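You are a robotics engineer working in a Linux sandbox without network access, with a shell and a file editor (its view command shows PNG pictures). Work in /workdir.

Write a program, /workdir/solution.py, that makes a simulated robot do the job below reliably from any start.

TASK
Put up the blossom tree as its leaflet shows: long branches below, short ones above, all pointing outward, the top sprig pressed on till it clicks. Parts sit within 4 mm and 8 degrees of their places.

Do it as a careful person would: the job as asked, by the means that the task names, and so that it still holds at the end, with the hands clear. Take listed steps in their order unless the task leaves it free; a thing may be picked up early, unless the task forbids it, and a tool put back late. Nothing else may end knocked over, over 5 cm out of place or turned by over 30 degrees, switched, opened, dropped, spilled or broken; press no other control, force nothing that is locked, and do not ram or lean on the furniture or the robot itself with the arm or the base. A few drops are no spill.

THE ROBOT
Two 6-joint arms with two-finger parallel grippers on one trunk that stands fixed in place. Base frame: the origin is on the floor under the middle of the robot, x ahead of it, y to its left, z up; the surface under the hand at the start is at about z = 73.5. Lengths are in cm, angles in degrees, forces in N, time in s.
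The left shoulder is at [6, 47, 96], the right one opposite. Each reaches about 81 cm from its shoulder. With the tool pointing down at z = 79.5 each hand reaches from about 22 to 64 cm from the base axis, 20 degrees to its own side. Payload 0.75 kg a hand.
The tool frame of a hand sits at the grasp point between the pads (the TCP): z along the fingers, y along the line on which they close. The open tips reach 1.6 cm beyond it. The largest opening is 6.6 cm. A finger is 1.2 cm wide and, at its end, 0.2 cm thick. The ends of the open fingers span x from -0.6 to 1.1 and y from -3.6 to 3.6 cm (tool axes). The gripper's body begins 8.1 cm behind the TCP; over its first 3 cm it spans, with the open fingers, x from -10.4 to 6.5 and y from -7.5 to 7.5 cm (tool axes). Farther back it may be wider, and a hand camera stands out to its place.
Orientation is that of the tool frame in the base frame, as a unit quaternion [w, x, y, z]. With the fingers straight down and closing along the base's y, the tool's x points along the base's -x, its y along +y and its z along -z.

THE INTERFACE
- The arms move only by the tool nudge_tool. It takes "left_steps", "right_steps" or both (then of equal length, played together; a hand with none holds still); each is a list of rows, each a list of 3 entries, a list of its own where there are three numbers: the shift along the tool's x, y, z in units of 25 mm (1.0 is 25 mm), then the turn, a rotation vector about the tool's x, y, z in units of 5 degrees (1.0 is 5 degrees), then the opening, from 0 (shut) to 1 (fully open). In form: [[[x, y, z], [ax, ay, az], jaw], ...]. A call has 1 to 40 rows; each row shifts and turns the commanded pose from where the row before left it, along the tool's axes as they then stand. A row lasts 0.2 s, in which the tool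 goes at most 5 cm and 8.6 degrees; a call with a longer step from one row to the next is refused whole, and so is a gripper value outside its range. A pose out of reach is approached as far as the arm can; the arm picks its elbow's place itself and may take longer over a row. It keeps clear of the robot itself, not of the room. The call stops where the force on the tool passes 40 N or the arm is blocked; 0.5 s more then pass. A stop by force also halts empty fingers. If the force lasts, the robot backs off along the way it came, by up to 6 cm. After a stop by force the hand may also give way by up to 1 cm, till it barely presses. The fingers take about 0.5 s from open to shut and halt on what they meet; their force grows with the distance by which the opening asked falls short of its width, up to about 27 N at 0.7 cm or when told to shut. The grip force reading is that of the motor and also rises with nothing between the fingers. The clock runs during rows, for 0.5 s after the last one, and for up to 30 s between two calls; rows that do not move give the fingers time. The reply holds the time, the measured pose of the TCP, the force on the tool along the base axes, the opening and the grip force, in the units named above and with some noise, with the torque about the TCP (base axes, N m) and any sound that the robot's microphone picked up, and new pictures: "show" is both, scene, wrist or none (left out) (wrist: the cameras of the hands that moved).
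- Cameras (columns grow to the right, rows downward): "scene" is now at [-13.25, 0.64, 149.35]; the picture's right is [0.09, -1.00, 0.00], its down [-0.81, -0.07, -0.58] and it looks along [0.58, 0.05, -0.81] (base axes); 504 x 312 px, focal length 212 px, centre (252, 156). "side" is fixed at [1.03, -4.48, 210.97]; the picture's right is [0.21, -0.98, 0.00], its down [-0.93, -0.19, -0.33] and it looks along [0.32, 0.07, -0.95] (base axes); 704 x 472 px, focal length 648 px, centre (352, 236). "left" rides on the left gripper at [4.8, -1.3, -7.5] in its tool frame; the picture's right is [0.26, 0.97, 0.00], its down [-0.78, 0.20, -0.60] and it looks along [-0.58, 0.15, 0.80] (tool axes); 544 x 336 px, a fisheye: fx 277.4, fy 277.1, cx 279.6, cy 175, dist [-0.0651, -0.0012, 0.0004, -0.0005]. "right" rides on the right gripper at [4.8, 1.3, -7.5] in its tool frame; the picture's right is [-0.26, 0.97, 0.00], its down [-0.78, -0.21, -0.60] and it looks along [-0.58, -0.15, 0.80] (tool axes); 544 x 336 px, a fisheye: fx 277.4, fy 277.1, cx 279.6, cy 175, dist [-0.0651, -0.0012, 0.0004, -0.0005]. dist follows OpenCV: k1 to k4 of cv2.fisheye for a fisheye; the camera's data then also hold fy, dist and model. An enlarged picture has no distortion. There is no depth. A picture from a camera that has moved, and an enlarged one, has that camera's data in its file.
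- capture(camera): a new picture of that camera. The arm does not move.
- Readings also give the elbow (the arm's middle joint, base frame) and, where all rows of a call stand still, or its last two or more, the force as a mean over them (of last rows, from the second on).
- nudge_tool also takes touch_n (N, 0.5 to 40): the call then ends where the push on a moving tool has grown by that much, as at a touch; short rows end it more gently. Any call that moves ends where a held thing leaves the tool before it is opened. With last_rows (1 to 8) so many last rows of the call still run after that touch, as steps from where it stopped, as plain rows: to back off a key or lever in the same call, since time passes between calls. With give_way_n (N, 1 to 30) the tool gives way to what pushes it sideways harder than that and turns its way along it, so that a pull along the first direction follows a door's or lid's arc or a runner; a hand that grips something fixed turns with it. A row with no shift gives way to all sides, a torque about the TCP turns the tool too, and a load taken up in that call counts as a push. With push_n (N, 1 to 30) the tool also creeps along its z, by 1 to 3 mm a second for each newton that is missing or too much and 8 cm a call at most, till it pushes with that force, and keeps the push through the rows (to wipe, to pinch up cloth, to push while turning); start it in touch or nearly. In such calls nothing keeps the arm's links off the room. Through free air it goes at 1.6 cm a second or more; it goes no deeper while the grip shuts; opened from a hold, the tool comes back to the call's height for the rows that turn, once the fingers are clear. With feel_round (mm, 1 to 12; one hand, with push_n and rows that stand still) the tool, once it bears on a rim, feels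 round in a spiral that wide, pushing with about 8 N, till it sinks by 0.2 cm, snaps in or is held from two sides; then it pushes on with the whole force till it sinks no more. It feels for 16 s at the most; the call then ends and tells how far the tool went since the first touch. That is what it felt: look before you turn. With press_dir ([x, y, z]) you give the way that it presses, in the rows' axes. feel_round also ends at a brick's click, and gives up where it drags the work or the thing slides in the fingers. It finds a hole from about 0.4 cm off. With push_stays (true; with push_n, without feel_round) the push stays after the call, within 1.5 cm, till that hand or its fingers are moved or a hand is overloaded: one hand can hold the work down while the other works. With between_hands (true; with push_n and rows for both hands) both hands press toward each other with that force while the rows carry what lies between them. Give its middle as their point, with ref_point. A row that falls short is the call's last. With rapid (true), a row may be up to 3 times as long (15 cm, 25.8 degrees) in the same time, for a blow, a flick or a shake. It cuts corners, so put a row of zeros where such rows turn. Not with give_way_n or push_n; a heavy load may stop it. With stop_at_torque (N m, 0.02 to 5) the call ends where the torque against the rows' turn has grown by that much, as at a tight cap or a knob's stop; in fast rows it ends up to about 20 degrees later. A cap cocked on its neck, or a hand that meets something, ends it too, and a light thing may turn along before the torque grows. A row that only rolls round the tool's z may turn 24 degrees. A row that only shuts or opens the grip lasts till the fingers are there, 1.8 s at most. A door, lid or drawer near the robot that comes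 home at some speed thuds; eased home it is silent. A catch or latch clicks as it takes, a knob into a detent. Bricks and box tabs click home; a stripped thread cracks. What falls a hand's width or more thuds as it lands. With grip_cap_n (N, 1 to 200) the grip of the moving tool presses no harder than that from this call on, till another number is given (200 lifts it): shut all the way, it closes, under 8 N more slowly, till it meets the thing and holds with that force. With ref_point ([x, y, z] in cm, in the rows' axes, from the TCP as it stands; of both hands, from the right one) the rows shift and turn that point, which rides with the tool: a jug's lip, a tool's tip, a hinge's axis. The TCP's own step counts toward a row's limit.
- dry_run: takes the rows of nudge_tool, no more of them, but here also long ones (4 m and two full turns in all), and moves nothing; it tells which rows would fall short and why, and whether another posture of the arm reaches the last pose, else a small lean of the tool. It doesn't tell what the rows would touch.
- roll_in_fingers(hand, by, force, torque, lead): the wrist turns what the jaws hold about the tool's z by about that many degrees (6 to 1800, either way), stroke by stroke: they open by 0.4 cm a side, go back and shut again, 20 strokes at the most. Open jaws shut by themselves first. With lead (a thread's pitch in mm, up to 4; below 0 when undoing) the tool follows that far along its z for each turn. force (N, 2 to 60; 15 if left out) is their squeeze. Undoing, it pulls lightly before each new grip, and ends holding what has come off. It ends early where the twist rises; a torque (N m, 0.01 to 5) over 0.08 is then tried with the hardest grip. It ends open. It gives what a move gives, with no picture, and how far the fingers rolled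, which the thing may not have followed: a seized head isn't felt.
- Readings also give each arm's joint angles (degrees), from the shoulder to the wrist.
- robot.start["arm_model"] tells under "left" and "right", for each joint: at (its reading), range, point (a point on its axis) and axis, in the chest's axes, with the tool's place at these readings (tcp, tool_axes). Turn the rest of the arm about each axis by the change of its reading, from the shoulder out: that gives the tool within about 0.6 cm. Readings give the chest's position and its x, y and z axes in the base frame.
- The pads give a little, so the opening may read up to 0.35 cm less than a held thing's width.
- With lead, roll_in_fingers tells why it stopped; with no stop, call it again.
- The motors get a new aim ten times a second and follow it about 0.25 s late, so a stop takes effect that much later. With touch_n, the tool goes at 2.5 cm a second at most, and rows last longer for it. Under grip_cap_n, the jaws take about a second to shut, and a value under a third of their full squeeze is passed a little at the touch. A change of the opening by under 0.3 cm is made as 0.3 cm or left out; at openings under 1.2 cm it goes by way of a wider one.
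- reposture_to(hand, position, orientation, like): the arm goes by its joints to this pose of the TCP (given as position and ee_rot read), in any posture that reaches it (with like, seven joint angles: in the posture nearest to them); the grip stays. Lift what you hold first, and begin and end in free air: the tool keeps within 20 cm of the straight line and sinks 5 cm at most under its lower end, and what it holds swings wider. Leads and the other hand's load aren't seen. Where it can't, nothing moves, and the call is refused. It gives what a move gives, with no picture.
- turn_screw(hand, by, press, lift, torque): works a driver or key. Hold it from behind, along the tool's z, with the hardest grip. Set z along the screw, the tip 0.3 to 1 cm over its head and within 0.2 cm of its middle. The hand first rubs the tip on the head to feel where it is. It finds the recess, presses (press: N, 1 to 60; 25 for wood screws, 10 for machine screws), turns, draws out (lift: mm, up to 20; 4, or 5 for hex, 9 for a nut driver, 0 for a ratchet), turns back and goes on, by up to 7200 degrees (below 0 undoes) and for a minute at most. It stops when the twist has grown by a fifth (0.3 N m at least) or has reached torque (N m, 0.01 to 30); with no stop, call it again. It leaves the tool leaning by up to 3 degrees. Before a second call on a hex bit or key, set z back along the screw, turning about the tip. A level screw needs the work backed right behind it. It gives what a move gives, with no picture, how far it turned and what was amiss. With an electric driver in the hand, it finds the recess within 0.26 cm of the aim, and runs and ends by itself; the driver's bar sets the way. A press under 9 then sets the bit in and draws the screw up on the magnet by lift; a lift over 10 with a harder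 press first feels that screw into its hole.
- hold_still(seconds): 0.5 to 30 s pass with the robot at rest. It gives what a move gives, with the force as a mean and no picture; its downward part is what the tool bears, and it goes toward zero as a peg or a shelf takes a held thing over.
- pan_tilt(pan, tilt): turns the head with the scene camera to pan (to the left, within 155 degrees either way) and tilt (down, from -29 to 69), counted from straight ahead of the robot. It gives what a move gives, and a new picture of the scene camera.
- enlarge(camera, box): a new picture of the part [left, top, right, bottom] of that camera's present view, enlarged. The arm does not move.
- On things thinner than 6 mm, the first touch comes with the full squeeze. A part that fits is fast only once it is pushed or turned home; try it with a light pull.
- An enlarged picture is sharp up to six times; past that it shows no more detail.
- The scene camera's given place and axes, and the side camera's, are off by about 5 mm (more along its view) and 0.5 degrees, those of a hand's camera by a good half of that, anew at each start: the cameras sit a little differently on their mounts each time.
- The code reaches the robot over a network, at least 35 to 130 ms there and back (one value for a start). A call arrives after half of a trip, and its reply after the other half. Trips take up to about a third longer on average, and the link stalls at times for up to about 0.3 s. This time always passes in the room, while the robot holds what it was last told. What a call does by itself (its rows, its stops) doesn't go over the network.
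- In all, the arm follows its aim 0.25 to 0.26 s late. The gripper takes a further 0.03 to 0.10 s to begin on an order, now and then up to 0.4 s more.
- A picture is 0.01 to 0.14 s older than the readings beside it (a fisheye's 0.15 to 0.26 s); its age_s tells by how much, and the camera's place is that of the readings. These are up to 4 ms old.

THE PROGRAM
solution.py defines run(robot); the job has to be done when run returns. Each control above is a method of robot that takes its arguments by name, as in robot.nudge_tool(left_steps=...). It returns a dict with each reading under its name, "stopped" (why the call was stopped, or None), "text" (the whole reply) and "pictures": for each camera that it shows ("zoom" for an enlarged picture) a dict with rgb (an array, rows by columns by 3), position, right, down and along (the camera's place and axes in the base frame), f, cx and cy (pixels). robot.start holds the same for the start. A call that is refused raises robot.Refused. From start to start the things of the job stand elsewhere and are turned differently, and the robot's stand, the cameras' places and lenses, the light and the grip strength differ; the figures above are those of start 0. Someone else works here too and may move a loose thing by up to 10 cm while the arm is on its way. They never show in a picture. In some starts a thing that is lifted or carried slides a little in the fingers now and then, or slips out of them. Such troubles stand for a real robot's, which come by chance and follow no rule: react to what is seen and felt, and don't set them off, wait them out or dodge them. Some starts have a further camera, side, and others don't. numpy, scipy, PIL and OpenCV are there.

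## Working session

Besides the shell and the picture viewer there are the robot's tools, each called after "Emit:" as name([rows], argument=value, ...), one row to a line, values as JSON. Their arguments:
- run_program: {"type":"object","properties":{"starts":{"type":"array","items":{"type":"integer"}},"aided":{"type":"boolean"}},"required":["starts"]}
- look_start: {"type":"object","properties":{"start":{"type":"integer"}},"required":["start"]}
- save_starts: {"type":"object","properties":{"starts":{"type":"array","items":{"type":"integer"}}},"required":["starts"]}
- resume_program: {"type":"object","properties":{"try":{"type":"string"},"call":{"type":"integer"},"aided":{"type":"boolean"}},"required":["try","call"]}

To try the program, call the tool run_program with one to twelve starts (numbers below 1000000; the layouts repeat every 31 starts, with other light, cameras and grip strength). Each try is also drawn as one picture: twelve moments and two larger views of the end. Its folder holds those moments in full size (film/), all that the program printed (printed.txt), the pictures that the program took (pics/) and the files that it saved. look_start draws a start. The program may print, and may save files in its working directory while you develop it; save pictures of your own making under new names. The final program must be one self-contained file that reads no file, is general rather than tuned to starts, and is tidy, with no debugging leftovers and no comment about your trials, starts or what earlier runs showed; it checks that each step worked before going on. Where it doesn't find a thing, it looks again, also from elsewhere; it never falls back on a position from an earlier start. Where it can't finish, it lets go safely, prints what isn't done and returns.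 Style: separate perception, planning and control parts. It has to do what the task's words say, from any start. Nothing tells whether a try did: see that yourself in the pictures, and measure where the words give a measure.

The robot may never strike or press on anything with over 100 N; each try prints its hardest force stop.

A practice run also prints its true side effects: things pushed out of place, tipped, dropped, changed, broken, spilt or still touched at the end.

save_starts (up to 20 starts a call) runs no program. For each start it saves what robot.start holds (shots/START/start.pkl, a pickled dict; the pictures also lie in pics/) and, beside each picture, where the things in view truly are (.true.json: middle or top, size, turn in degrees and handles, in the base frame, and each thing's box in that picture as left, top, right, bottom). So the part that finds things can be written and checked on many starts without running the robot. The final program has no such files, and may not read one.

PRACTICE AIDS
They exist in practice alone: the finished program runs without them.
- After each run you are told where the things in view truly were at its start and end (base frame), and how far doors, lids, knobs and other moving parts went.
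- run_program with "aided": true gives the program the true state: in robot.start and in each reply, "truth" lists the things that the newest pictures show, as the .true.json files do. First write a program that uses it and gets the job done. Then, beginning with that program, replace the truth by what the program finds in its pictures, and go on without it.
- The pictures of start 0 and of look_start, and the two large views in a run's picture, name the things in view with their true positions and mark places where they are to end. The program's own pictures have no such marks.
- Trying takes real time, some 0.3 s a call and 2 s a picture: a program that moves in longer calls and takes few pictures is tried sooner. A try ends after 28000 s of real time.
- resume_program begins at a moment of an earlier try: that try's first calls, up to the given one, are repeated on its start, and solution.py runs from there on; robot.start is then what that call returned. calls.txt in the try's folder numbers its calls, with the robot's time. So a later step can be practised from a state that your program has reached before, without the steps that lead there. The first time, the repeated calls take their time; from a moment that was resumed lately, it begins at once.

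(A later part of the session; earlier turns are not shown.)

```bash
    return [(TRUNK.shape, trunk)] + [(PLACES[index][0].shape, trunk @ PLACES[index][1]) for index in filled]


class Pick(NamedTuple):
    cost: float
    body: Body = None
    hand: str = None
    grasp: Grasp = None
    posture: np.ndarray = None


class Planner:
    """Chooses parts, grasps, hand-overs and seats, each by the least drawback."""

    def __init__(self, room):
        self.room, self.misses = room, []

    def scenery(self, *without):
        """All but the arms; the fingertips may brush the board."""
        return self.room.things(without) + self.room.furniture(sunk=0.3)

    def all_puts(self, model, things, seat):
        """The drawback of each firm grasp (columns) of each hand (rows) for setting a part on its seat."""
        grasps = grasps_for(model)
        tools, widths = leaving(seat @ grasps.tool[:grasps.firm], DEPTH[model.name] + HOVER), grasps.width[:grasps.firm]
        return np.array([action_costs(hand, self.room.posture(hand), things, tools, widths)[0] for hand in HANDS]) + grasps.cost[:grasps.firm]

    def ease(self, pot, trunk, places, filled):
        """The least drawback of filling each of these places of a tree that stands so."""
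        things = [(POT.shape, pot)] + self.room.furniture()
        return np.array([min(self.all_puts(PLACES[index][0], things + tree(trunk, set(filled) - {index}), trunk @ PLACES[index][1]).min(), 9)
                         for index in places])

    def seats(self, model):
        """Where the next part of this kind may go: the drawback, and the pose in its host's frame."""
        room, pot = self.room, self.room.place(self.room.pot)
        if model is TRUNK:
            costs = np.array([self.ease(pot, pot @ seat, range(4, 7), range(7)).sum() for seat in TRUNK_SEATS])
            return list(zip(0.5 * (costs - costs.min()), TRUNK_SEATS))
        if model is SPRIG:
            return [(0.0, PLACES[-1][1] @ turn(2, angle)) for angle in range(0, 360, 24)]
        free, trunk = [k for k, place in enumerate(PLACES) if place[0] is model and k not in room.mounted], room.place(room.trunk)
        loss = self.ease(pot, trunk, free, [*room.mounted, *free]) - self.ease(pot, trunk, free, room.mounted)
        return [(loss.max() - own, PLACES[k][1]) for own, k in zip(loss, free)]

    def outlook(self, model, seats, without):
        """The drawback still to come, with hand-overs, once a hand (rows) has a part with a firm grasp (columns)."""
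        grasps, things, host = grasps_for(model), self.scenery(*without), self.room.place(self.room.host(model))
        ahead = np.min([drawback + self.all_puts(model, things, host @ seat) for drawback, seat in seats], 0)
        for _ in range(3):
            ahead = np.minimum(ahead, HAND_OVER + 0.5 * grasps.cost[:grasps.firm] + (grasps.pairs + ahead[::-1, None]).min(-1))
        return ahead

    def pick_costs(self, model, T, things, slack=0.0):
        """The drawback, and the first posture, of each grasp (columns) of each hand (rows) for a part that lies so."""
        grasps = grasps_for(model)
        cost, q = zip(*(action_costs(hand, self.room.posture(hand), things, coming(T @ grasps.tool), grasps.width, slack) for hand in HANDS))
        return np.array(cost) + 0.3 * grasps.cost, np.array(q)

    def best_pick(self, bodies, ahead=None, slack=0.0):
        """The best way to take one of the bodies; a grasp with no way onward serves to lay it down anew."""
        picks = [Pick(np.inf)]
        for body in bodies:
            grasps, T, things = grasps_for(body.model), self.room.place(body), self.scenery(body)
            cost, q = self.pick_costs(body.model, T, things, slack)
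            cost[:, :grasps.firm] += 2 * DETOUR if ahead is None else np.minimum(ahead, 2 * DETOUR)
            cost[:, grasps.firm:] += 2 * DETOUR
            cost += 4 * (clearance(self.room.things([body]), carry(shift(z=LIFT) @ T, body.model.shape.balls)) < -0.3)
            cost += RANDOM.uniform(1, 3, cost.shape) * sum(norm(spot - self.room.middle(body)) < 3 for spot in self.misses)
            side, k = np.unravel_index(cost.argmin(), cost.shape)
            picks.append(Pick(cost[side, k], body, HANDS[side], grasps.each[k], q[side, k]))
        return min(picks, key=lambda pick: pick.cost)

    def grown(self, model):
        """The tree as it will stand once all parts of this kind are on it."""
        room = self.room
        trunk = room.place(room.trunk) if room.planted else room.place(room.pot) @ TRUNK_SEATS[0]
        return tree(trunk, range({TRUNK: 0, LONG: 4}.get(model, 7)))

    def access(self, body, T, more=()):
        """The least drawback of a firm grasp on a part that lies so, with more things about."""
        return min(self.pick_costs(body.model, T, self.scenery(body) + list(more))[0][:, :grasps_for(body.model).firm].min(), DETOUR)

    def endangered(self, model):
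        """The loose parts that will be hard to get at once all parts of this kind are on the tree."""
        room, grown = self.room, self.grown(model)
        near = [part for part in room.loose() if part.sure and norm((room.middle(part) - room.middle(room.pot))[:2]) < 26]
        losses = [self.access(part, room.place(part), grown) - self.access(part, room.place(part)) for part in near]
        return [near[k] for k in np.argsort(losses)[::-1] if losses[k] > 2.5]

    def next_pick(self):
        """What to take next, and whether it is only to be laid aside."""
        room, model = self.room, self.room.due()
        due = [room.trunk] if model is TRUNK else [part for part in room.loose() if part.sure and part.model is model]
        endangered = self.endangered(model)
        urgent = [part for part in endangered if part in due][:1]
        for part in endangered:
            if part not in urgent and (pick := self.best_pick([part])).body:
                return pick, True
        ahead = self.outlook(model, self.seats(model), due * (model is TRUNK))
        for bodies in (urgent, due):
            if (pick := self.best_pick(bodies, ahead)).body:
                return pick, False
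        for body in due:
            for part in room.loose():
                if part is not body and part.sure and self.hinders(part, body) and (pick := self.best_pick([part])).body:
                    return pick, True
        return self.best_pick(due, ahead, slack=1.5 + 0.5 * RANDOM.random()), False

    def hinders(self, part, body):
        return np.isfinite(self.pick_costs(body.model, self.room.place(body), self.scenery(body, part))[0]).any()

    def best_put(self, body, seats):
        """For a part as it is held: the drawback, the seat, and the posture over it."""
        room, (drawbacks, poses) = self.room, map(np.array, zip(*seats))
        tools = room.place(room.host(body.model)) @ poses @ inv(room.belief.value[body])
        cost, q = action_costs(body.hand, room.posture(body.hand), self.scenery(body), leaving(tools, DEPTH[body.model.name] + HOVER),
                               np.full(len(seats), body.grasp.width), slack=1.0)
        cost += drawbacks + body.failures * RANDOM.uniform(0, 3, len(cost))
        return cost.min(), poses[cost.argmin()], q[cost.argmin()]

    def takes(self, body, ahead):
        """The drawback of each firm grasp with which the other hand could take the part over."""
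        grasps, hold = grasps_for(body.model), inv(self.room.belief.value[body])
        onward = ahead[HANDS.index(OTHER[body.hand])]
        far = np.linalg.norm(grasps.point[:grasps.firm] - apply(hold, [0, 0, 0.9]), axis=1) > 1.2
        cost = HAND_OVER + grasps.beside(hold, body.grasp.width, np.isfinite(onward) & far) + onward
        return cost + body.failures * RANDOM.uniform(0, 1.5, len(cost))

    def meeting(self, body, grasp):
        """Postures, over the board and low, in which one hand offers the part and the other comes up to it."""
        room, giver, taker = self.room, body.hand, OTHER[body.hand]
        board, things, T = room.place(room.board), self.scenery(body), np.tile(all_turns(), (4, 1, 1))
        spots = RANDOM.uniform([-30, -24, 9], [0, 24, 36], (len(T), 3))
        T[:, :3, 3] = apply(board, spots) - apply(T, [body.model.shape.middle])[:, 0]
        giving, taking = T @ inv(room.belief.value[body]), T @ grasp.tool
        cost = 0.05 * spots[:, 2] + 0.12 * np.maximum(-22 - spots[:, 0], 0)
        for hand, tools in ((giver, giving), (taker, taking)):
            q = inverse(hand, tools)
            cost = cost + (strain(q) + travel(room.posture(hand), q) / 150).min(1)
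        order = np.argsort(cost)[:min(800, np.isfinite(cost).sum())]
        order = order[clearance(things, carry(T[order], body.model.shape.balls)) > SAFE_GAP + 0.5] if len(order) else order
        if not len(order):
            return None
        backed = [np.stack([tools[order] @ shift(z=-back) for back in backs], 1) for tools, backs in ((giving, (0, BACK)), (taking, (BACK, 0)))]
        (give, offered), (take, poised) = (action_costs(hand, room.posture(hand), things, tools, np.full(len(order), width))
                                           for hand, tools, width in zip((giver, taker), backed, (body.grasp.width, grasp.width)))
        total = cost[order] + give + take
        for k in np.argsort(total)[:min(20, np.isfinite(total).sum())]:
            gaps = [Reach(hand, things + [(arm_shape(OTHER[hand], other), np.eye(4))], 2).gap(q)
                    for hand, q, other in ((giver, offered[k], poised[k]), (taker, poised[k], offered[k]))]
            if min(gaps) > 1.5:
                return offered[k], poised[k]
        return None

    def lay_down(self, body):
        """The posture over an open spot of the board, from which a held part can be lowered to lie flat and within reach."""
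        room, model, hand = self.room, body.model, body.hand
        balls = carry(all_turns(), model.shape.balls)
        lowest = (balls[..., 2] - balls[..., 3]).min(-1)
        weight = np.average(balls[..., 2], -1, model.shape.balls[:, 3] ** 2) - lowest
        turns = RANDOM.integers(len(weight), size=12000)
        T, cost = all_turns()[turns], 3 * (weight - weight.min())[turns]
        T[:, :2, 3] = RANDOM.uniform([-28, -25], [8, 25], (len(T), 2)) - apply(T, [model.shape.middle])[:, 0, :2]
        T[:, 2, 3] = 0.1 - lowest[turns]
        on_board = (np.abs(apply(T, model.shape.balls[:, :3])[..., :2]) < BOARD_HALF).all((1, 2))
        T, others = room.place(room.board) @ T, room.things([body]) + room.furniture()[2:]
        cost += np.where(on_board, 0, np.inf) + strain(inverse(hand, T @ inv(room.belief.value[body]))).min(1)
        if room.known(room.pot):
            cost += 0.4 * np.maximum(22 - np.linalg.norm(apply(T, [model.shape.middle])[:, 0, :2] - room.middle(room.pot)[:2], axis=1), 0)
        T, cost = T[np.argsort(cost)[:1500]], np.sort(cost)[:1500]
        gap = clearance(others, carry(T, model.shape.balls))
        action, q = action_costs(hand, room.posture(hand), self.scenery(body), leaving(T @ inv(room.belief.value[body]), LIFT),
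                                 np.full(len(T), body.grasp.width), slack=0.5)
        cost += action + np.where(gap > 0.7, 3 - gap, np.inf)
        best = np.argsort(cost)[:min(6, np.isfinite(cost).sum())]
        if not len(best):
            raise Setback(f"there is no room to lay the {model.name} down")
        grown = self.grown(SPRIG) if room.known(room.pot) and room.known(room.trunk) and model is not TRUNK else []
        return q[min(best, key=lambda k: cost[k] + self.access(body, T[k], grown))]
EOF
cat > src/m_skills.py <<'EOF'
from l_plan import *

PARKED = {hand: inverse(hand, frame([30, 46 * SIDE[hand], 110], [0.2, 0, -1], [-1, 0, 0]))[0] for hand in HANDS}
LANDMARKS = {"long": [[0, 0, -1.5], [0, 0, -0.5], [0, 0, 0.6], [0, 0, 1.6], [1.7, 0, 1.7], [3.2, 0, 2.0]],
             "short": [[0, 0, -1.5], [0, 0, -0.5], [0, 0, 0.6], [0, 0, 1.6], [1.6, 0, 1.8]],
             "sprig": [[0, 0, 0.2], [0, 0, 1.2], [0, 0, 2.2]],
             "trunk": [[0, 0, 1.0], [0, 0, 16]] + [T[:3, 3] for T in SOCKETS],
             "pot": np.r_[square(5.6, 5.6), [[0, 0, 5.2]]]}
TIPS = {"trunk": [0, 0, 0], "long": [0, 0, -BRANCH_PEG], "short": [0, 0, -BRANCH_PEG], "sprig": [0, 0, 0]}
IN_HAND, STANDING = spread(0.1, 1.5), spread([0.15, 0.15, 0.03], [0.3, 0.3, 1])
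PRESS_FORCES = (5, 9, 13, 17, 21, 25, 29)


class Moves:
    """Moves the arms through the room, and the hands' cameras to where they see."""

    def __init__(self, robot):
        self.robot, self.room = Link(robot), Room()
        self.arms = {hand: Arm(self.robot, self.room, hand) for hand in HANDS}
        self.eyes, self.planner = Eyes(self.robot, self.room), Planner(self.room)

    def reach(self, hand, opening=0.0):
        room, load, bounds = self.room, self.room.load(hand), None
        span, A = room.belief.span(("joints", hand)), np.zeros((6, len(room.belief.cov)))
        A[:, span] = jacobian(hand, room.posture(hand), room.tool(hand)[:3, 3])
        margin = np.clip(2 * room.belief.doubt(A)[0] - 1.5, 0, 3)
        if load:
            middle, edge = apply(room.belief.value[load], [load.model.shape.middle]), room.place(room.board)[0, 3] - BOARD_HALF[0]
            load, bounds = carry(room.belief.value[load], load.model.shape.balls), lambda T: apply(T, middle)[..., 0, 0] - edge + SAFE_GAP
        return Reach(hand, room.obstacles(hand), max(opening, room.openings[hand]), load, bounds, margin)

    def in_the_way(self, hand, postures):
        """Whether the other arm stands too near to these postures."""
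        room, load = self.room, self.room.load(hand)
        load = load and carry(room.belief.value[load], load.model.shape.balls)
        return Reach(hand, room.limbs([OTHER[hand]]), FULL_OPENING, load).gap(np.array(postures), 5.0).min() < 3

    def route(self, hand, q, opening=0.0):
        arm = self.arms[hand]
        if arm.adrift:
            arm.anchor()
        return self.reach(hand, opening).route(arm.q, q)

    def run(self, hand, path, rest=1):
        arm, loaded = self.arms[hand], self.room.load(hand)
        arm.follow(path, 0.7 if loaded else 1.0, rest, corners=True)
        self.room.belief.loosen(("joints", hand), np.full(6, np.radians(0.05) * min(travel(path[0], path[-1]) / 30, 1)))
        if apart(arm.tool, forward(hand, path[-1]))[0] > 2 or np.abs(arm.q - path[-1]).max() > 0.3:
            arm.adrift = True
            raise Setback(f"the {hand} arm did not get where it was sent")
        if self.emptied(hand):
            raise Setback(f"the {loaded.model.name} has slipped out of the {hand} hand")

    def emptied(self, hand):
        return self.room.load(hand) and self.room.openings[hand] < 0.25

    def go(self, hand, q, opening=0.0, also=()):
        """Bring an arm to a posture; the other one is parked first if it stands in the way of it, or of the postures to come."""
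        idle = not self.room.load(OTHER[hand])
        path = None if idle and self.in_the_way(hand, [q, *also]) else self.route(hand, q, opening)
        if path is None and idle:
            self.park(OTHER[hand])
            path = self.route(hand, q, opening)
        if path is None:
            raise Setback(f"the {hand} arm finds no free way")
        self.run(hand, path)

    def park(self, hand):
        if travel(self.arms[hand].q, PARKED[hand]) > 5:
            path = self.route(hand, PARKED[hand])
            if path is None:
                raise Setback(f"the {hand} arm finds no way back")
            self.run(hand, path)

    def swing_aside(self):
        """Raise both hands from where they start, and swing them out of the view."""
        for hand, arm in self.arms.items():
            arm.anchor()
            raised = nearest_posture(hand, shift(z=max(0, 108 - arm.tool[2, 3])) @ arm.tool, arm.q)
            arm.follow([arm.q, raised, PARKED[hand]], corners=True)

    def retreat(self, hand):
        """Take a hand straight out of a tight spot: upward with a load, else the way its fingers point."""
        arm, load = self.arms[hand], self.room.load(hand)
        if not load and arm.asked == 0:
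            arm.grip(self.room.openings[hand] + PLAY)
        reach = self.reach(hand)
        if reach.gap(arm.q) < 0.8:
            goals = [shift(z=LIFT) @ arm.tool, shift(z=LIFT / 2) @ arm.tool @ shift(z=-BACK / 2), arm.tool @ shift(z=-BACK)]
            paths = [line(hand, arm.q, goal) for goal in goals]
            gains = [reach.gap(path[1:]).mean() - 9 * (not in_range(path[-1], 2)) for path in paths] + np.eye(3)[0 if load else 2] * 0.3
            if gains.max() > reach.gap(arm.q):
                arm.follow(paths[gains.argmax()], free=False)

    def face(self, hand, points, used, **options):
        """Bring a hand's camera to where it sees the points from a new side, which is added to those used."""
        room, arm = self.room, self.arms[hand]
        reach = self.reach(hand, FULL_OPENING)
        for q in reach.viewpoints(arm.q, points, room.obstacles(hand), used, **options):
            path = self.route(hand, q, FULL_OPENING)
            if path:
                arm.asked = FULL_OPENING if reach.gap(arm.q) > 1 else arm.asked
                self.run(hand, path, rest=2)
                used.append(unit(self.eyes.eye(hand)[:3, 3] - points.mean(0)))
                return True
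        return False

    def marks(self, body):
        return apply(self.room.place(body), LANDMARKS[body.model.name])

    def shoot(self, cameras, centre, radius):
        return [view for camera in cameras for view in self.eyes.shoot(camera, centre, radius)]

    def picture(self, cameras, body):
        shape = body.model.shape
        return self.shoot(cameras, self.room.middle(body), 0.5 * (shape.high - shape.low).max() + 2.5)


class Skills(Moves):
    """Picks parts up, passes them from hand to hand, lays them down, and sets them in."""

    def fetch(self, hand, body, grasp, q):
        """Go to a posture a little way off a thing, come up to it under the camera's eye, and shut the fingers on it."""
        room, arm, pads = self.room, self.arms[hand], apply(inv(grasp.tool), grasp.point)
        arm.asked = grasp.width + PLAY
        self.go(hand, q, arm.asked, [nearest_posture(hand, room.place(body) @ grasp.tool, q)])
        views = self.picture([hand] + [body.hand] * bool(body.hand), body)
        if not self.eyes.track(views, {body: spread(0.2, 1.5)}) and self.eyes.presence(views, body) < 0.5:
            raise Setback(f"the {body.model.name} is not where it was")
        goal = room.place(body) @ grasp.tool
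        far, angle = apart(arm.tool, goal @ shift(z=-BACK), pads)
        if far > 1.5 or angle > 12:
            raise Setback(f"the {body.model.name} has moved")
        arm.slide(goal @ shift(z=-2.4))
        arm.settle(goal @ shift(z=-2.4), -goal[:3, 2], pads, 0.2)
        arm.slide(goal, free=False, slack=0.8)
        held = arm.grip(0, SOFT_GRIP if grasp.rough else FULL_GRIP)
        if held < (0.4 if grasp.rough else 0.45 * grasp.width) or held > grasp.width + 0.6:
            self.let_go(hand, grasp)
            raise Setback(f"the fingers missed the {body.model.name}")
        if not body.hand:
            room.belief.value[body] = pose(p=-arm.tool[:3, 1] * apply(inv(arm.tool) @ room.place(body), grasp.point)[1]) @ room.place(body)
        room.belief.hand_to(body, hand, room.joints)
        room.belief.loosen(body, spread(0.3, 8) if grasp.rough else spread(0.15, 4), grasp.point)
        body.grasp, body.failures = grasp, 0

    def let_go(self, hand, grasp):
        arm = self.arms[hand]
        if body := self.room.load(hand):
            self.room.belief.hand_to(body, None, self.room.joints)
        arm.grip(grasp.width + PLAY)
        arm.slide(arm.tool @ shift(z=-BACK), 1.0, free=False, slack=2.0)

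    def pick_up(self, pick):
        arm, body = self.arms[pick.hand], pick.body
        self.planner.misses.append(self.room.middle(body))
        body.sure = False
        self.fetch(pick.hand, body, pick.grasp, pick.posture)
        arm.slide(shift(z=LIFT + (body.model is TRUNK)) @ arm.tool, 0.8, rest=2, free=False, slack=1.5)
        self.measure(body)
        self.planner.misses.pop()

    def measure(self, body):
        """Learn how a part lies in the hand: with that hand's camera, and with the other's if that is not enough."""
        hand, used = body.hand, []
        for attempt in range(4):
            if self.emptied(hand):
                break
            helped = attempt > 0 and self.face(OTHER[hand], self.marks(body), used, rise=(0, 80))
            body.sure = self.eyes.track(self.picture([OTHER[hand]] * helped + [hand, "scene"], body), {body: IN_HAND})
            if body.sure:
                return
        raise Setback(f"the {body.model.name} can't be made out in the hand")

    def hand_over(self, body, grasp, offered, poised):
        giver, taker, given = body.hand, OTHER[body.hand], body.grasp
        self.go(giver, offered)
        self.fetch(taker, body, grasp, nearest_posture(taker, self.room.place(body) @ grasp.tool @ shift(z=-BACK), poised))
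        body.sure = False
        self.let_go(giver, given)
        if not self.eyes.track(self.picture([giver, taker, "scene"], body), {body: 2 * IN_HAND}):
            self.measure(body)
        body.sure = True

    def lay_down(self, body):
        room, hand = self.room, body.hand
        self.go(hand, self.planner.lay_down(body))
        self.eyes.track(self.picture([hand, "scene"], body), {body: IN_HAND})
        arm, fingers = self.arms[hand], carry(room.tool(hand), gripper(body.grasp.width + PLAY).balls)
        drop = min(room.floor_gap(body.model, room.place(body)[None])[0], (fingers[:, 2] - fingers[:, 3]).min() - BOARD_TOP)
        arm.slide(shift(z=-drop) @ arm.tool, free=False, slack=LIFT)
        body.sure = False
        self.let_go(hand, body.grasp)

    def over(self, body, seat, height):
        """The tool pose that holds a part at that height over its seat."""
        return self.room.place(self.room.host(body.model)) @ seat @ shift(z=height) @ inv(self.room.belief.value[body])

    def offset(self, body, seat):
        """Where a part's tip is, from where it will be once the part is seated."""
        tip = TIPS[body.model.name]
        return apply(inv(self.room.place(self.room.host(body.model)) @ seat) @ self.room.place(body), tip) - tip

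    def mouth(self, body, seat):
        return apply(self.room.place(self.room.host(body.model)) @ seat, TIPS[body.model.name]) + DEPTH[body.model.name] * UP

    def compare(self, body, seat):
        """Look at a part and its seat together, with all cameras; True if both were seen."""
        views = self.shoot([*HANDS, "scene"], self.mouth(body, seat) + UP, 10 if body.model is TRUNK else 6.5)
        return self.eyes.track(views, {body: IN_HAND, self.room.host(body.model): STANDING})

    def attend(self, watcher, body, seat):
        """Move a hand's camera about until a part and its seat are seen together."""
        mouth = self.mouth(body, seat)
        points, used = mouth + np.outer([-0.8, 0.2, 1.2, 2.2, 3.2][body.model is TRUNK:], UP), [unit(self.eyes.eye(OTHER[watcher])[:3, 3] - mouth)]
        for _ in range(3):
            self.face(watcher, points, used, distance=(14, 22), rise=(10, 50))
            if self.compare(body, seat):
                return
        raise Setback(f"the {body.model.name} and its seat can't be made out together")

    def enter(self, body, seat):
        """From over its seat, lower a part's tip into the mouth; True if it went in."""
        arm, depth = self.arms[body.hand], DEPTH[body.model.name]
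        high = self.over(body, seat, depth + 0.7)
        far, angle = apart(arm.tool, high)
        if far > 2.5 or angle > 12:
            raise Setback(f"the {body.model.name} or its seat has moved")
        arm.slide(high, 0.4)
        if not self.compare(body, seat):
            self.attend(OTHER[body.hand], body, seat)
        low = self.over(body, seat, depth + 0.3)
        arm.slide(low, 0.4)
        arm.settle(low, UP, apply(self.room.belief.value[body], TIPS[body.model.name]), 0.07)
        arm.slide(self.over(body, seat, depth - 0.7), 0.3, rest=2, free=False, slack=2.0)
        self.compare(body, seat)
        offset = self.offset(body, seat)
        return offset[2] < depth - 0.3 and norm(offset[:2]) < 0.35

    def push_home(self, body, seat):
        for height in (-0.15, -0.4, -0.7):
            self.arms[body.hand].slide(self.over(body, seat, height), 0.3, rest=2, free=False, slack=3.0)
            if self.offset(body, seat)[2] < 0.2:
                return
            self.compare(body, seat)

    def press(self, body, seat):
        """Press the sprig down, harder step by step and keeping it straight, till it clicks."""
        arm, goal, lean = self.arms[body.hand], self.over(body, seat, 0), np.zeros(6)
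        tip = self.room.place(body)[:3, 3]
        for force in PRESS_FORCES:
            sunk = -self.offset(body, seat)[2]
            if "snap" in self.robot.sounds or sunk > 0.7:
                break
            straight = nearest_posture(body.hand, shift(z=-sunk) @ goal, arm.q)
            lean += 0.7 * (straight - arm.q)
            arm.follow([arm.q, straight + lean], rest=3, free=False, force=(tip, -force * UP))
        arm.follow([arm.q, nearest_posture(body.hand, shift(z=self.offset(body, seat)[2]) @ goal, arm.q)], rest=2, free=False)

    def fix(self, body, seat):
        """Bring a part that has entered its seat home, let go of it, and see that it sits."""
        room, hand = self.room, body.hand
        try:
            self.push_home(body, seat)
            if body.model is SPRIG:
                self.press(body, seat)
        finally:
            body.sure = False
            self.let_go(hand, body.grasp)
            room.clicked = body.model is SPRIG and "snap" in self.robot.sounds
        room.belief.loosen(body, spread(0.15, 2))
        if not self.compare(body, seat):
            self.attend(OTHER[hand], body, seat)
        body.sure = True
        if not room.sits(body, room.host(body.model), seat):
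            raise Setback(f"the {body.model.name} does not sit in its place")
        room.book()

    def insert(self, body, seat, q):
        """Set a part into its seat, while the other hand's camera looks on."""
        self.go(body.hand, q, also=[nearest_posture(body.hand, self.over(body, seat, 0), q)])
        self.attend(OTHER[body.hand], body, seat)
        self.robot.sounds = ""
        if not any(self.enter(body, seat) for _ in range(4)):
            raise Setback(f"the {body.model.name} does not go in")
        self.fix(body, seat)
EOF
cat > src/n_job.py <<'EOF'
from m_skills import *

MOST_STEPS, MOST_SETBACKS, MOST_SEARCHES = 150, 30, 4
SEARCH_SPOTS = [(0, 0), (2, -19), (2, 19), (-22, -17), (-22, 17), (-22, 0), (-24, -36), (-24, 36), (0, -38), (0, 38)]


class Impasse(Exception):
    """The job can't be finished."""


class Job(Skills):
    """Keeps the picture of the room up to date, and builds the tree in the leaflet's order."""

    def __init__(self, robot):
        super().__init__(robot)
        self.uncalibrated, self.searches = list(HANDS), 0

    def nearer_hand(self, point):
        """The free hand that is best placed to look at a point."""
        return min((hand for hand in HANDS if not self.room.load(hand)), key=lambda hand: norm(point - SHOULDER[hand]))

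    def stand_clear(self):
        """Take both hands out of the scene camera's view; one with a load waits over an open spot."""
        room = self.room
        for hand in HANDS:
            if self.emptied(hand):
                room.forget(room.load(hand))
        hands = sorted(HANDS, key=lambda hand: bool(room.load(hand)))
        for hand in hands:
            self.retreat(hand)
        for hand in sorted(hands, key=lambda hand: (bool(room.load(hand)), -self.reach(hand).gap(room.posture(hand), 8.0))):
            if room.load(hand):
                self.go(hand, self.planner.lay_down(room.load(hand)))
            else:
                self.park(hand)

    def update(self, views):
        """Check what is known against a far view, and find what isn't."""
        room, eyes = self.room, self.eyes
        for body, find in ((room.pot, eyes.find_pot), (room.trunk, eyes.find_trunk)):
            if not room.known(body) or not (body.hand or eyes.track(views, {body: 2 * STANDING}) or eyes.presence(views, body) > -1):
                find(views)
        room.book()
        eyes.find_parts(views)

    def survey(self):
        """Look over the whole table with the scene camera."""
        room, eyes = self.room, self.eyes
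        eyes.turn_head(*RANDOM.uniform(-4, 4, 2) * ("scene" in eyes.lenses))
        view = eyes.panorama()
        if not room.known(room.board):
            eyes.find_board(view)
        if not room.known(room.board):
            raise Setback("the board can't be made out")
        self.update([view])
        if room.known(room.trunk):
            eyes.check_tree([view])

    def calibrate(self):
        """Learn the arms' offsets from views of the trunk and the pot."""
        room = self.room
        targets = [body for body in (room.trunk, room.trunk, room.trunk, room.pot, room.trunk) if room.known(body)]
        for hand in self.uncalibrated[:] if targets else ():
            used, seen = [], 0
            while seen < 5 and len(used) < 9 and self.face(hand, self.marks(body := targets[len(used) % len(targets)]), used, distance=(22, 30)):
                seen += self.eyes.track(self.picture([hand], body), {body: 0.2 * STANDING})
            if seen < 3:
                raise Setback(f"the {hand} hand's camera has seen too little")
            self.uncalibrated.remove(hand)
            self.park(hand)

    def inspect(self, body):
        """Take two close views of a loose thing, or of the place where it was."""
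        room, centre, marks, used, views = self.room, self.room.middle(body), self.marks(body), [], []
        nearer = self.nearer_hand(centre)
        for hand in (nearer, nearer, OTHER[nearer], OTHER[nearer]):
            if len(views) < 2 and self.face(hand, marks, used, distance=(17, 24)):
                views += self.shoot([hand], centre, 11 if body is room.trunk else 9)
        if body is room.trunk and views:
            if not self.eyes.track(views, {body: spread(0.3, 3)}):
                self.eyes.find_trunk(views)
            body.sure = room.known(body)
        elif len(views) == 2:
            self.eyes.find_parts(views, centre)
        room.book()

    def take_stock(self):
        """Look closely at each loose thing that isn't known for sure."""
        room, visited = self.room, []
        while True:
            bodies = room.loose() + [room.trunk] * (room.known(room.trunk) and not room.planted)
            doubtful = [body for body in bodies if not body.sure and sum(norm(spot - room.middle(body)) < 4 for spot in visited) < 3]
            if not doubtful:
                return
            body = min(doubtful, key=lambda body: room.middle(body)[1])
            visited.append(room.middle(body))
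            self.inspect(body)

    def search(self):
        """Go over the table with the hands' cameras till nothing is missing."""
        room = self.room
        self.searches += 1
        for x, y in SEARCH_SPOTS:
            centre = apply(room.place(room.board), [x, y, 2])
            hand = self.nearer_hand(centre)
            if self.face(hand, centre + circle(8, 0, 6), [], distance=(32, 42), rise=(50, 89)):
                self.update(self.shoot([hand], centre, 17))
            if not any(map(room.load, HANDS)) and not self.uncalibrated:
                self.take_stock()
            if not set(room.missing()) & ({POT, TRUNK} if self.uncalibrated or any(map(room.load, HANDS)) else {POT, TRUNK, LONG, SHORT, SPRIG}):
                return
        for part in room.loose():
            part.sure = False

    def deliver(self, body):
        """Bring a held part a step nearer to its place; one that has no way there is laid down."""
        room, planner = self.room, self.planner
        body.failures += 1
        if body.model is not room.due() or body.grasp.rough or body.failures > 4:
            return self.lay_down(body)
        if not body.sure:
            self.measure(body)
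        seats = planner.seats(body.model)
        cost, seat, q = planner.best_put(body, seats)
        if cost > HAND_OVER:
            takes = planner.takes(body, planner.outlook(body.model, seats, [body]))
            for k in np.argsort(takes)[:6]:
                grasp = grasps_for(body.model).each[k]
                if takes[k] + 0.5 < min(cost, 2 * DETOUR) and (meeting := planner.meeting(body, grasp)):
                    return self.hand_over(body, grasp, *meeting)
        return self.insert(body, seat, q) if np.isfinite(cost) else self.lay_down(body)

    def advance(self):
        """Take the next step."""
        room = self.room
        load = room.load("left") or room.load("right")
        if not load:
            self.calibrate()
            self.take_stock()
        if {POT, TRUNK, None if load else room.due()} & set(room.missing()) or room.missing() and not self.searches and not load:
            if self.searches == MOST_SEARCHES:
                raise Impasse("not found: " + ", ".join(model.name for model in room.missing()))
            return self.search()
        if load:
            return self.deliver(load)
        if room.due():
            pick, aside = self.planner.next_pick()
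            if not pick.body:
                raise Setback(f"no {room.due().name} can be got at")
            self.pick_up(pick)
            if aside:
                self.lay_down(pick.body)

    def work(self):
        """Go on until a fresh look shows the tree standing; after a setback, stand clear and look again."""
        room, setbacks, fresh = self.room, 0, False
        self.swing_aside()
        for _ in range(MOST_STEPS):
            try:
                if not (fresh and room.due()):
                    if room.known(room.board):
                        self.stand_clear()
                    self.survey()
                    fresh = True
                    if not room.due():
                        return
                self.advance()
            except Setback as setback:
                print(f"Setback: {setback}.")
                setbacks, fresh = setbacks + 1, False
                if setbacks == MOST_SETBACKS:
                    break
        raise Impasse("too many attempts")

    def give_up(self):
        """Lay down what is held, take the hands away, and tell what isn't done."""
        room = self.room
        for hand in HANDS if room.known(room.board) else ():
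            with suppress(Setback):
                if room.load(hand):
                    self.lay_down(room.load(hand))
                self.retreat(hand)
                self.park(hand)
        undone = ["trunk"] * (not room.planted) + [model.name for index, (model, _) in enumerate(PLACES) if index not in room.mounted]
        print("Not mounted:", ", ".join(undone))


def run(robot):
    job = Job(robot)
    try:
        job.work()
        print("The tree stands, and the sprig has clicked on.")
    except (Impasse, Setback) as reason:
        print(f"Giving up: {reason}.")
        job.give_up()
EOF
cat > /tmp/e2.py <<'EOF'
from ed import *
f='src/j_eyes.py'
sub(f,'''    def find_board(self, view):''','''    def check_tree(self, views):
        """Strike off the mounted parts that the colours show to be gone."""
        room = self.room
        for index, seat in list(room.mounted.items()):
            del room.mounted[index]
            part = room.add(PLACES[index][0], room.place(room.trunk) @ seat, AT_REST)
            if self.presence(views, part) > -2:
                room.mounted[index] = seat
            room.forget(part)

    def find_board(self, view):''')
EOF
dev/py /tmp/e2.py; dev/py -c "import n_job"
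```

```text
(no output)
```

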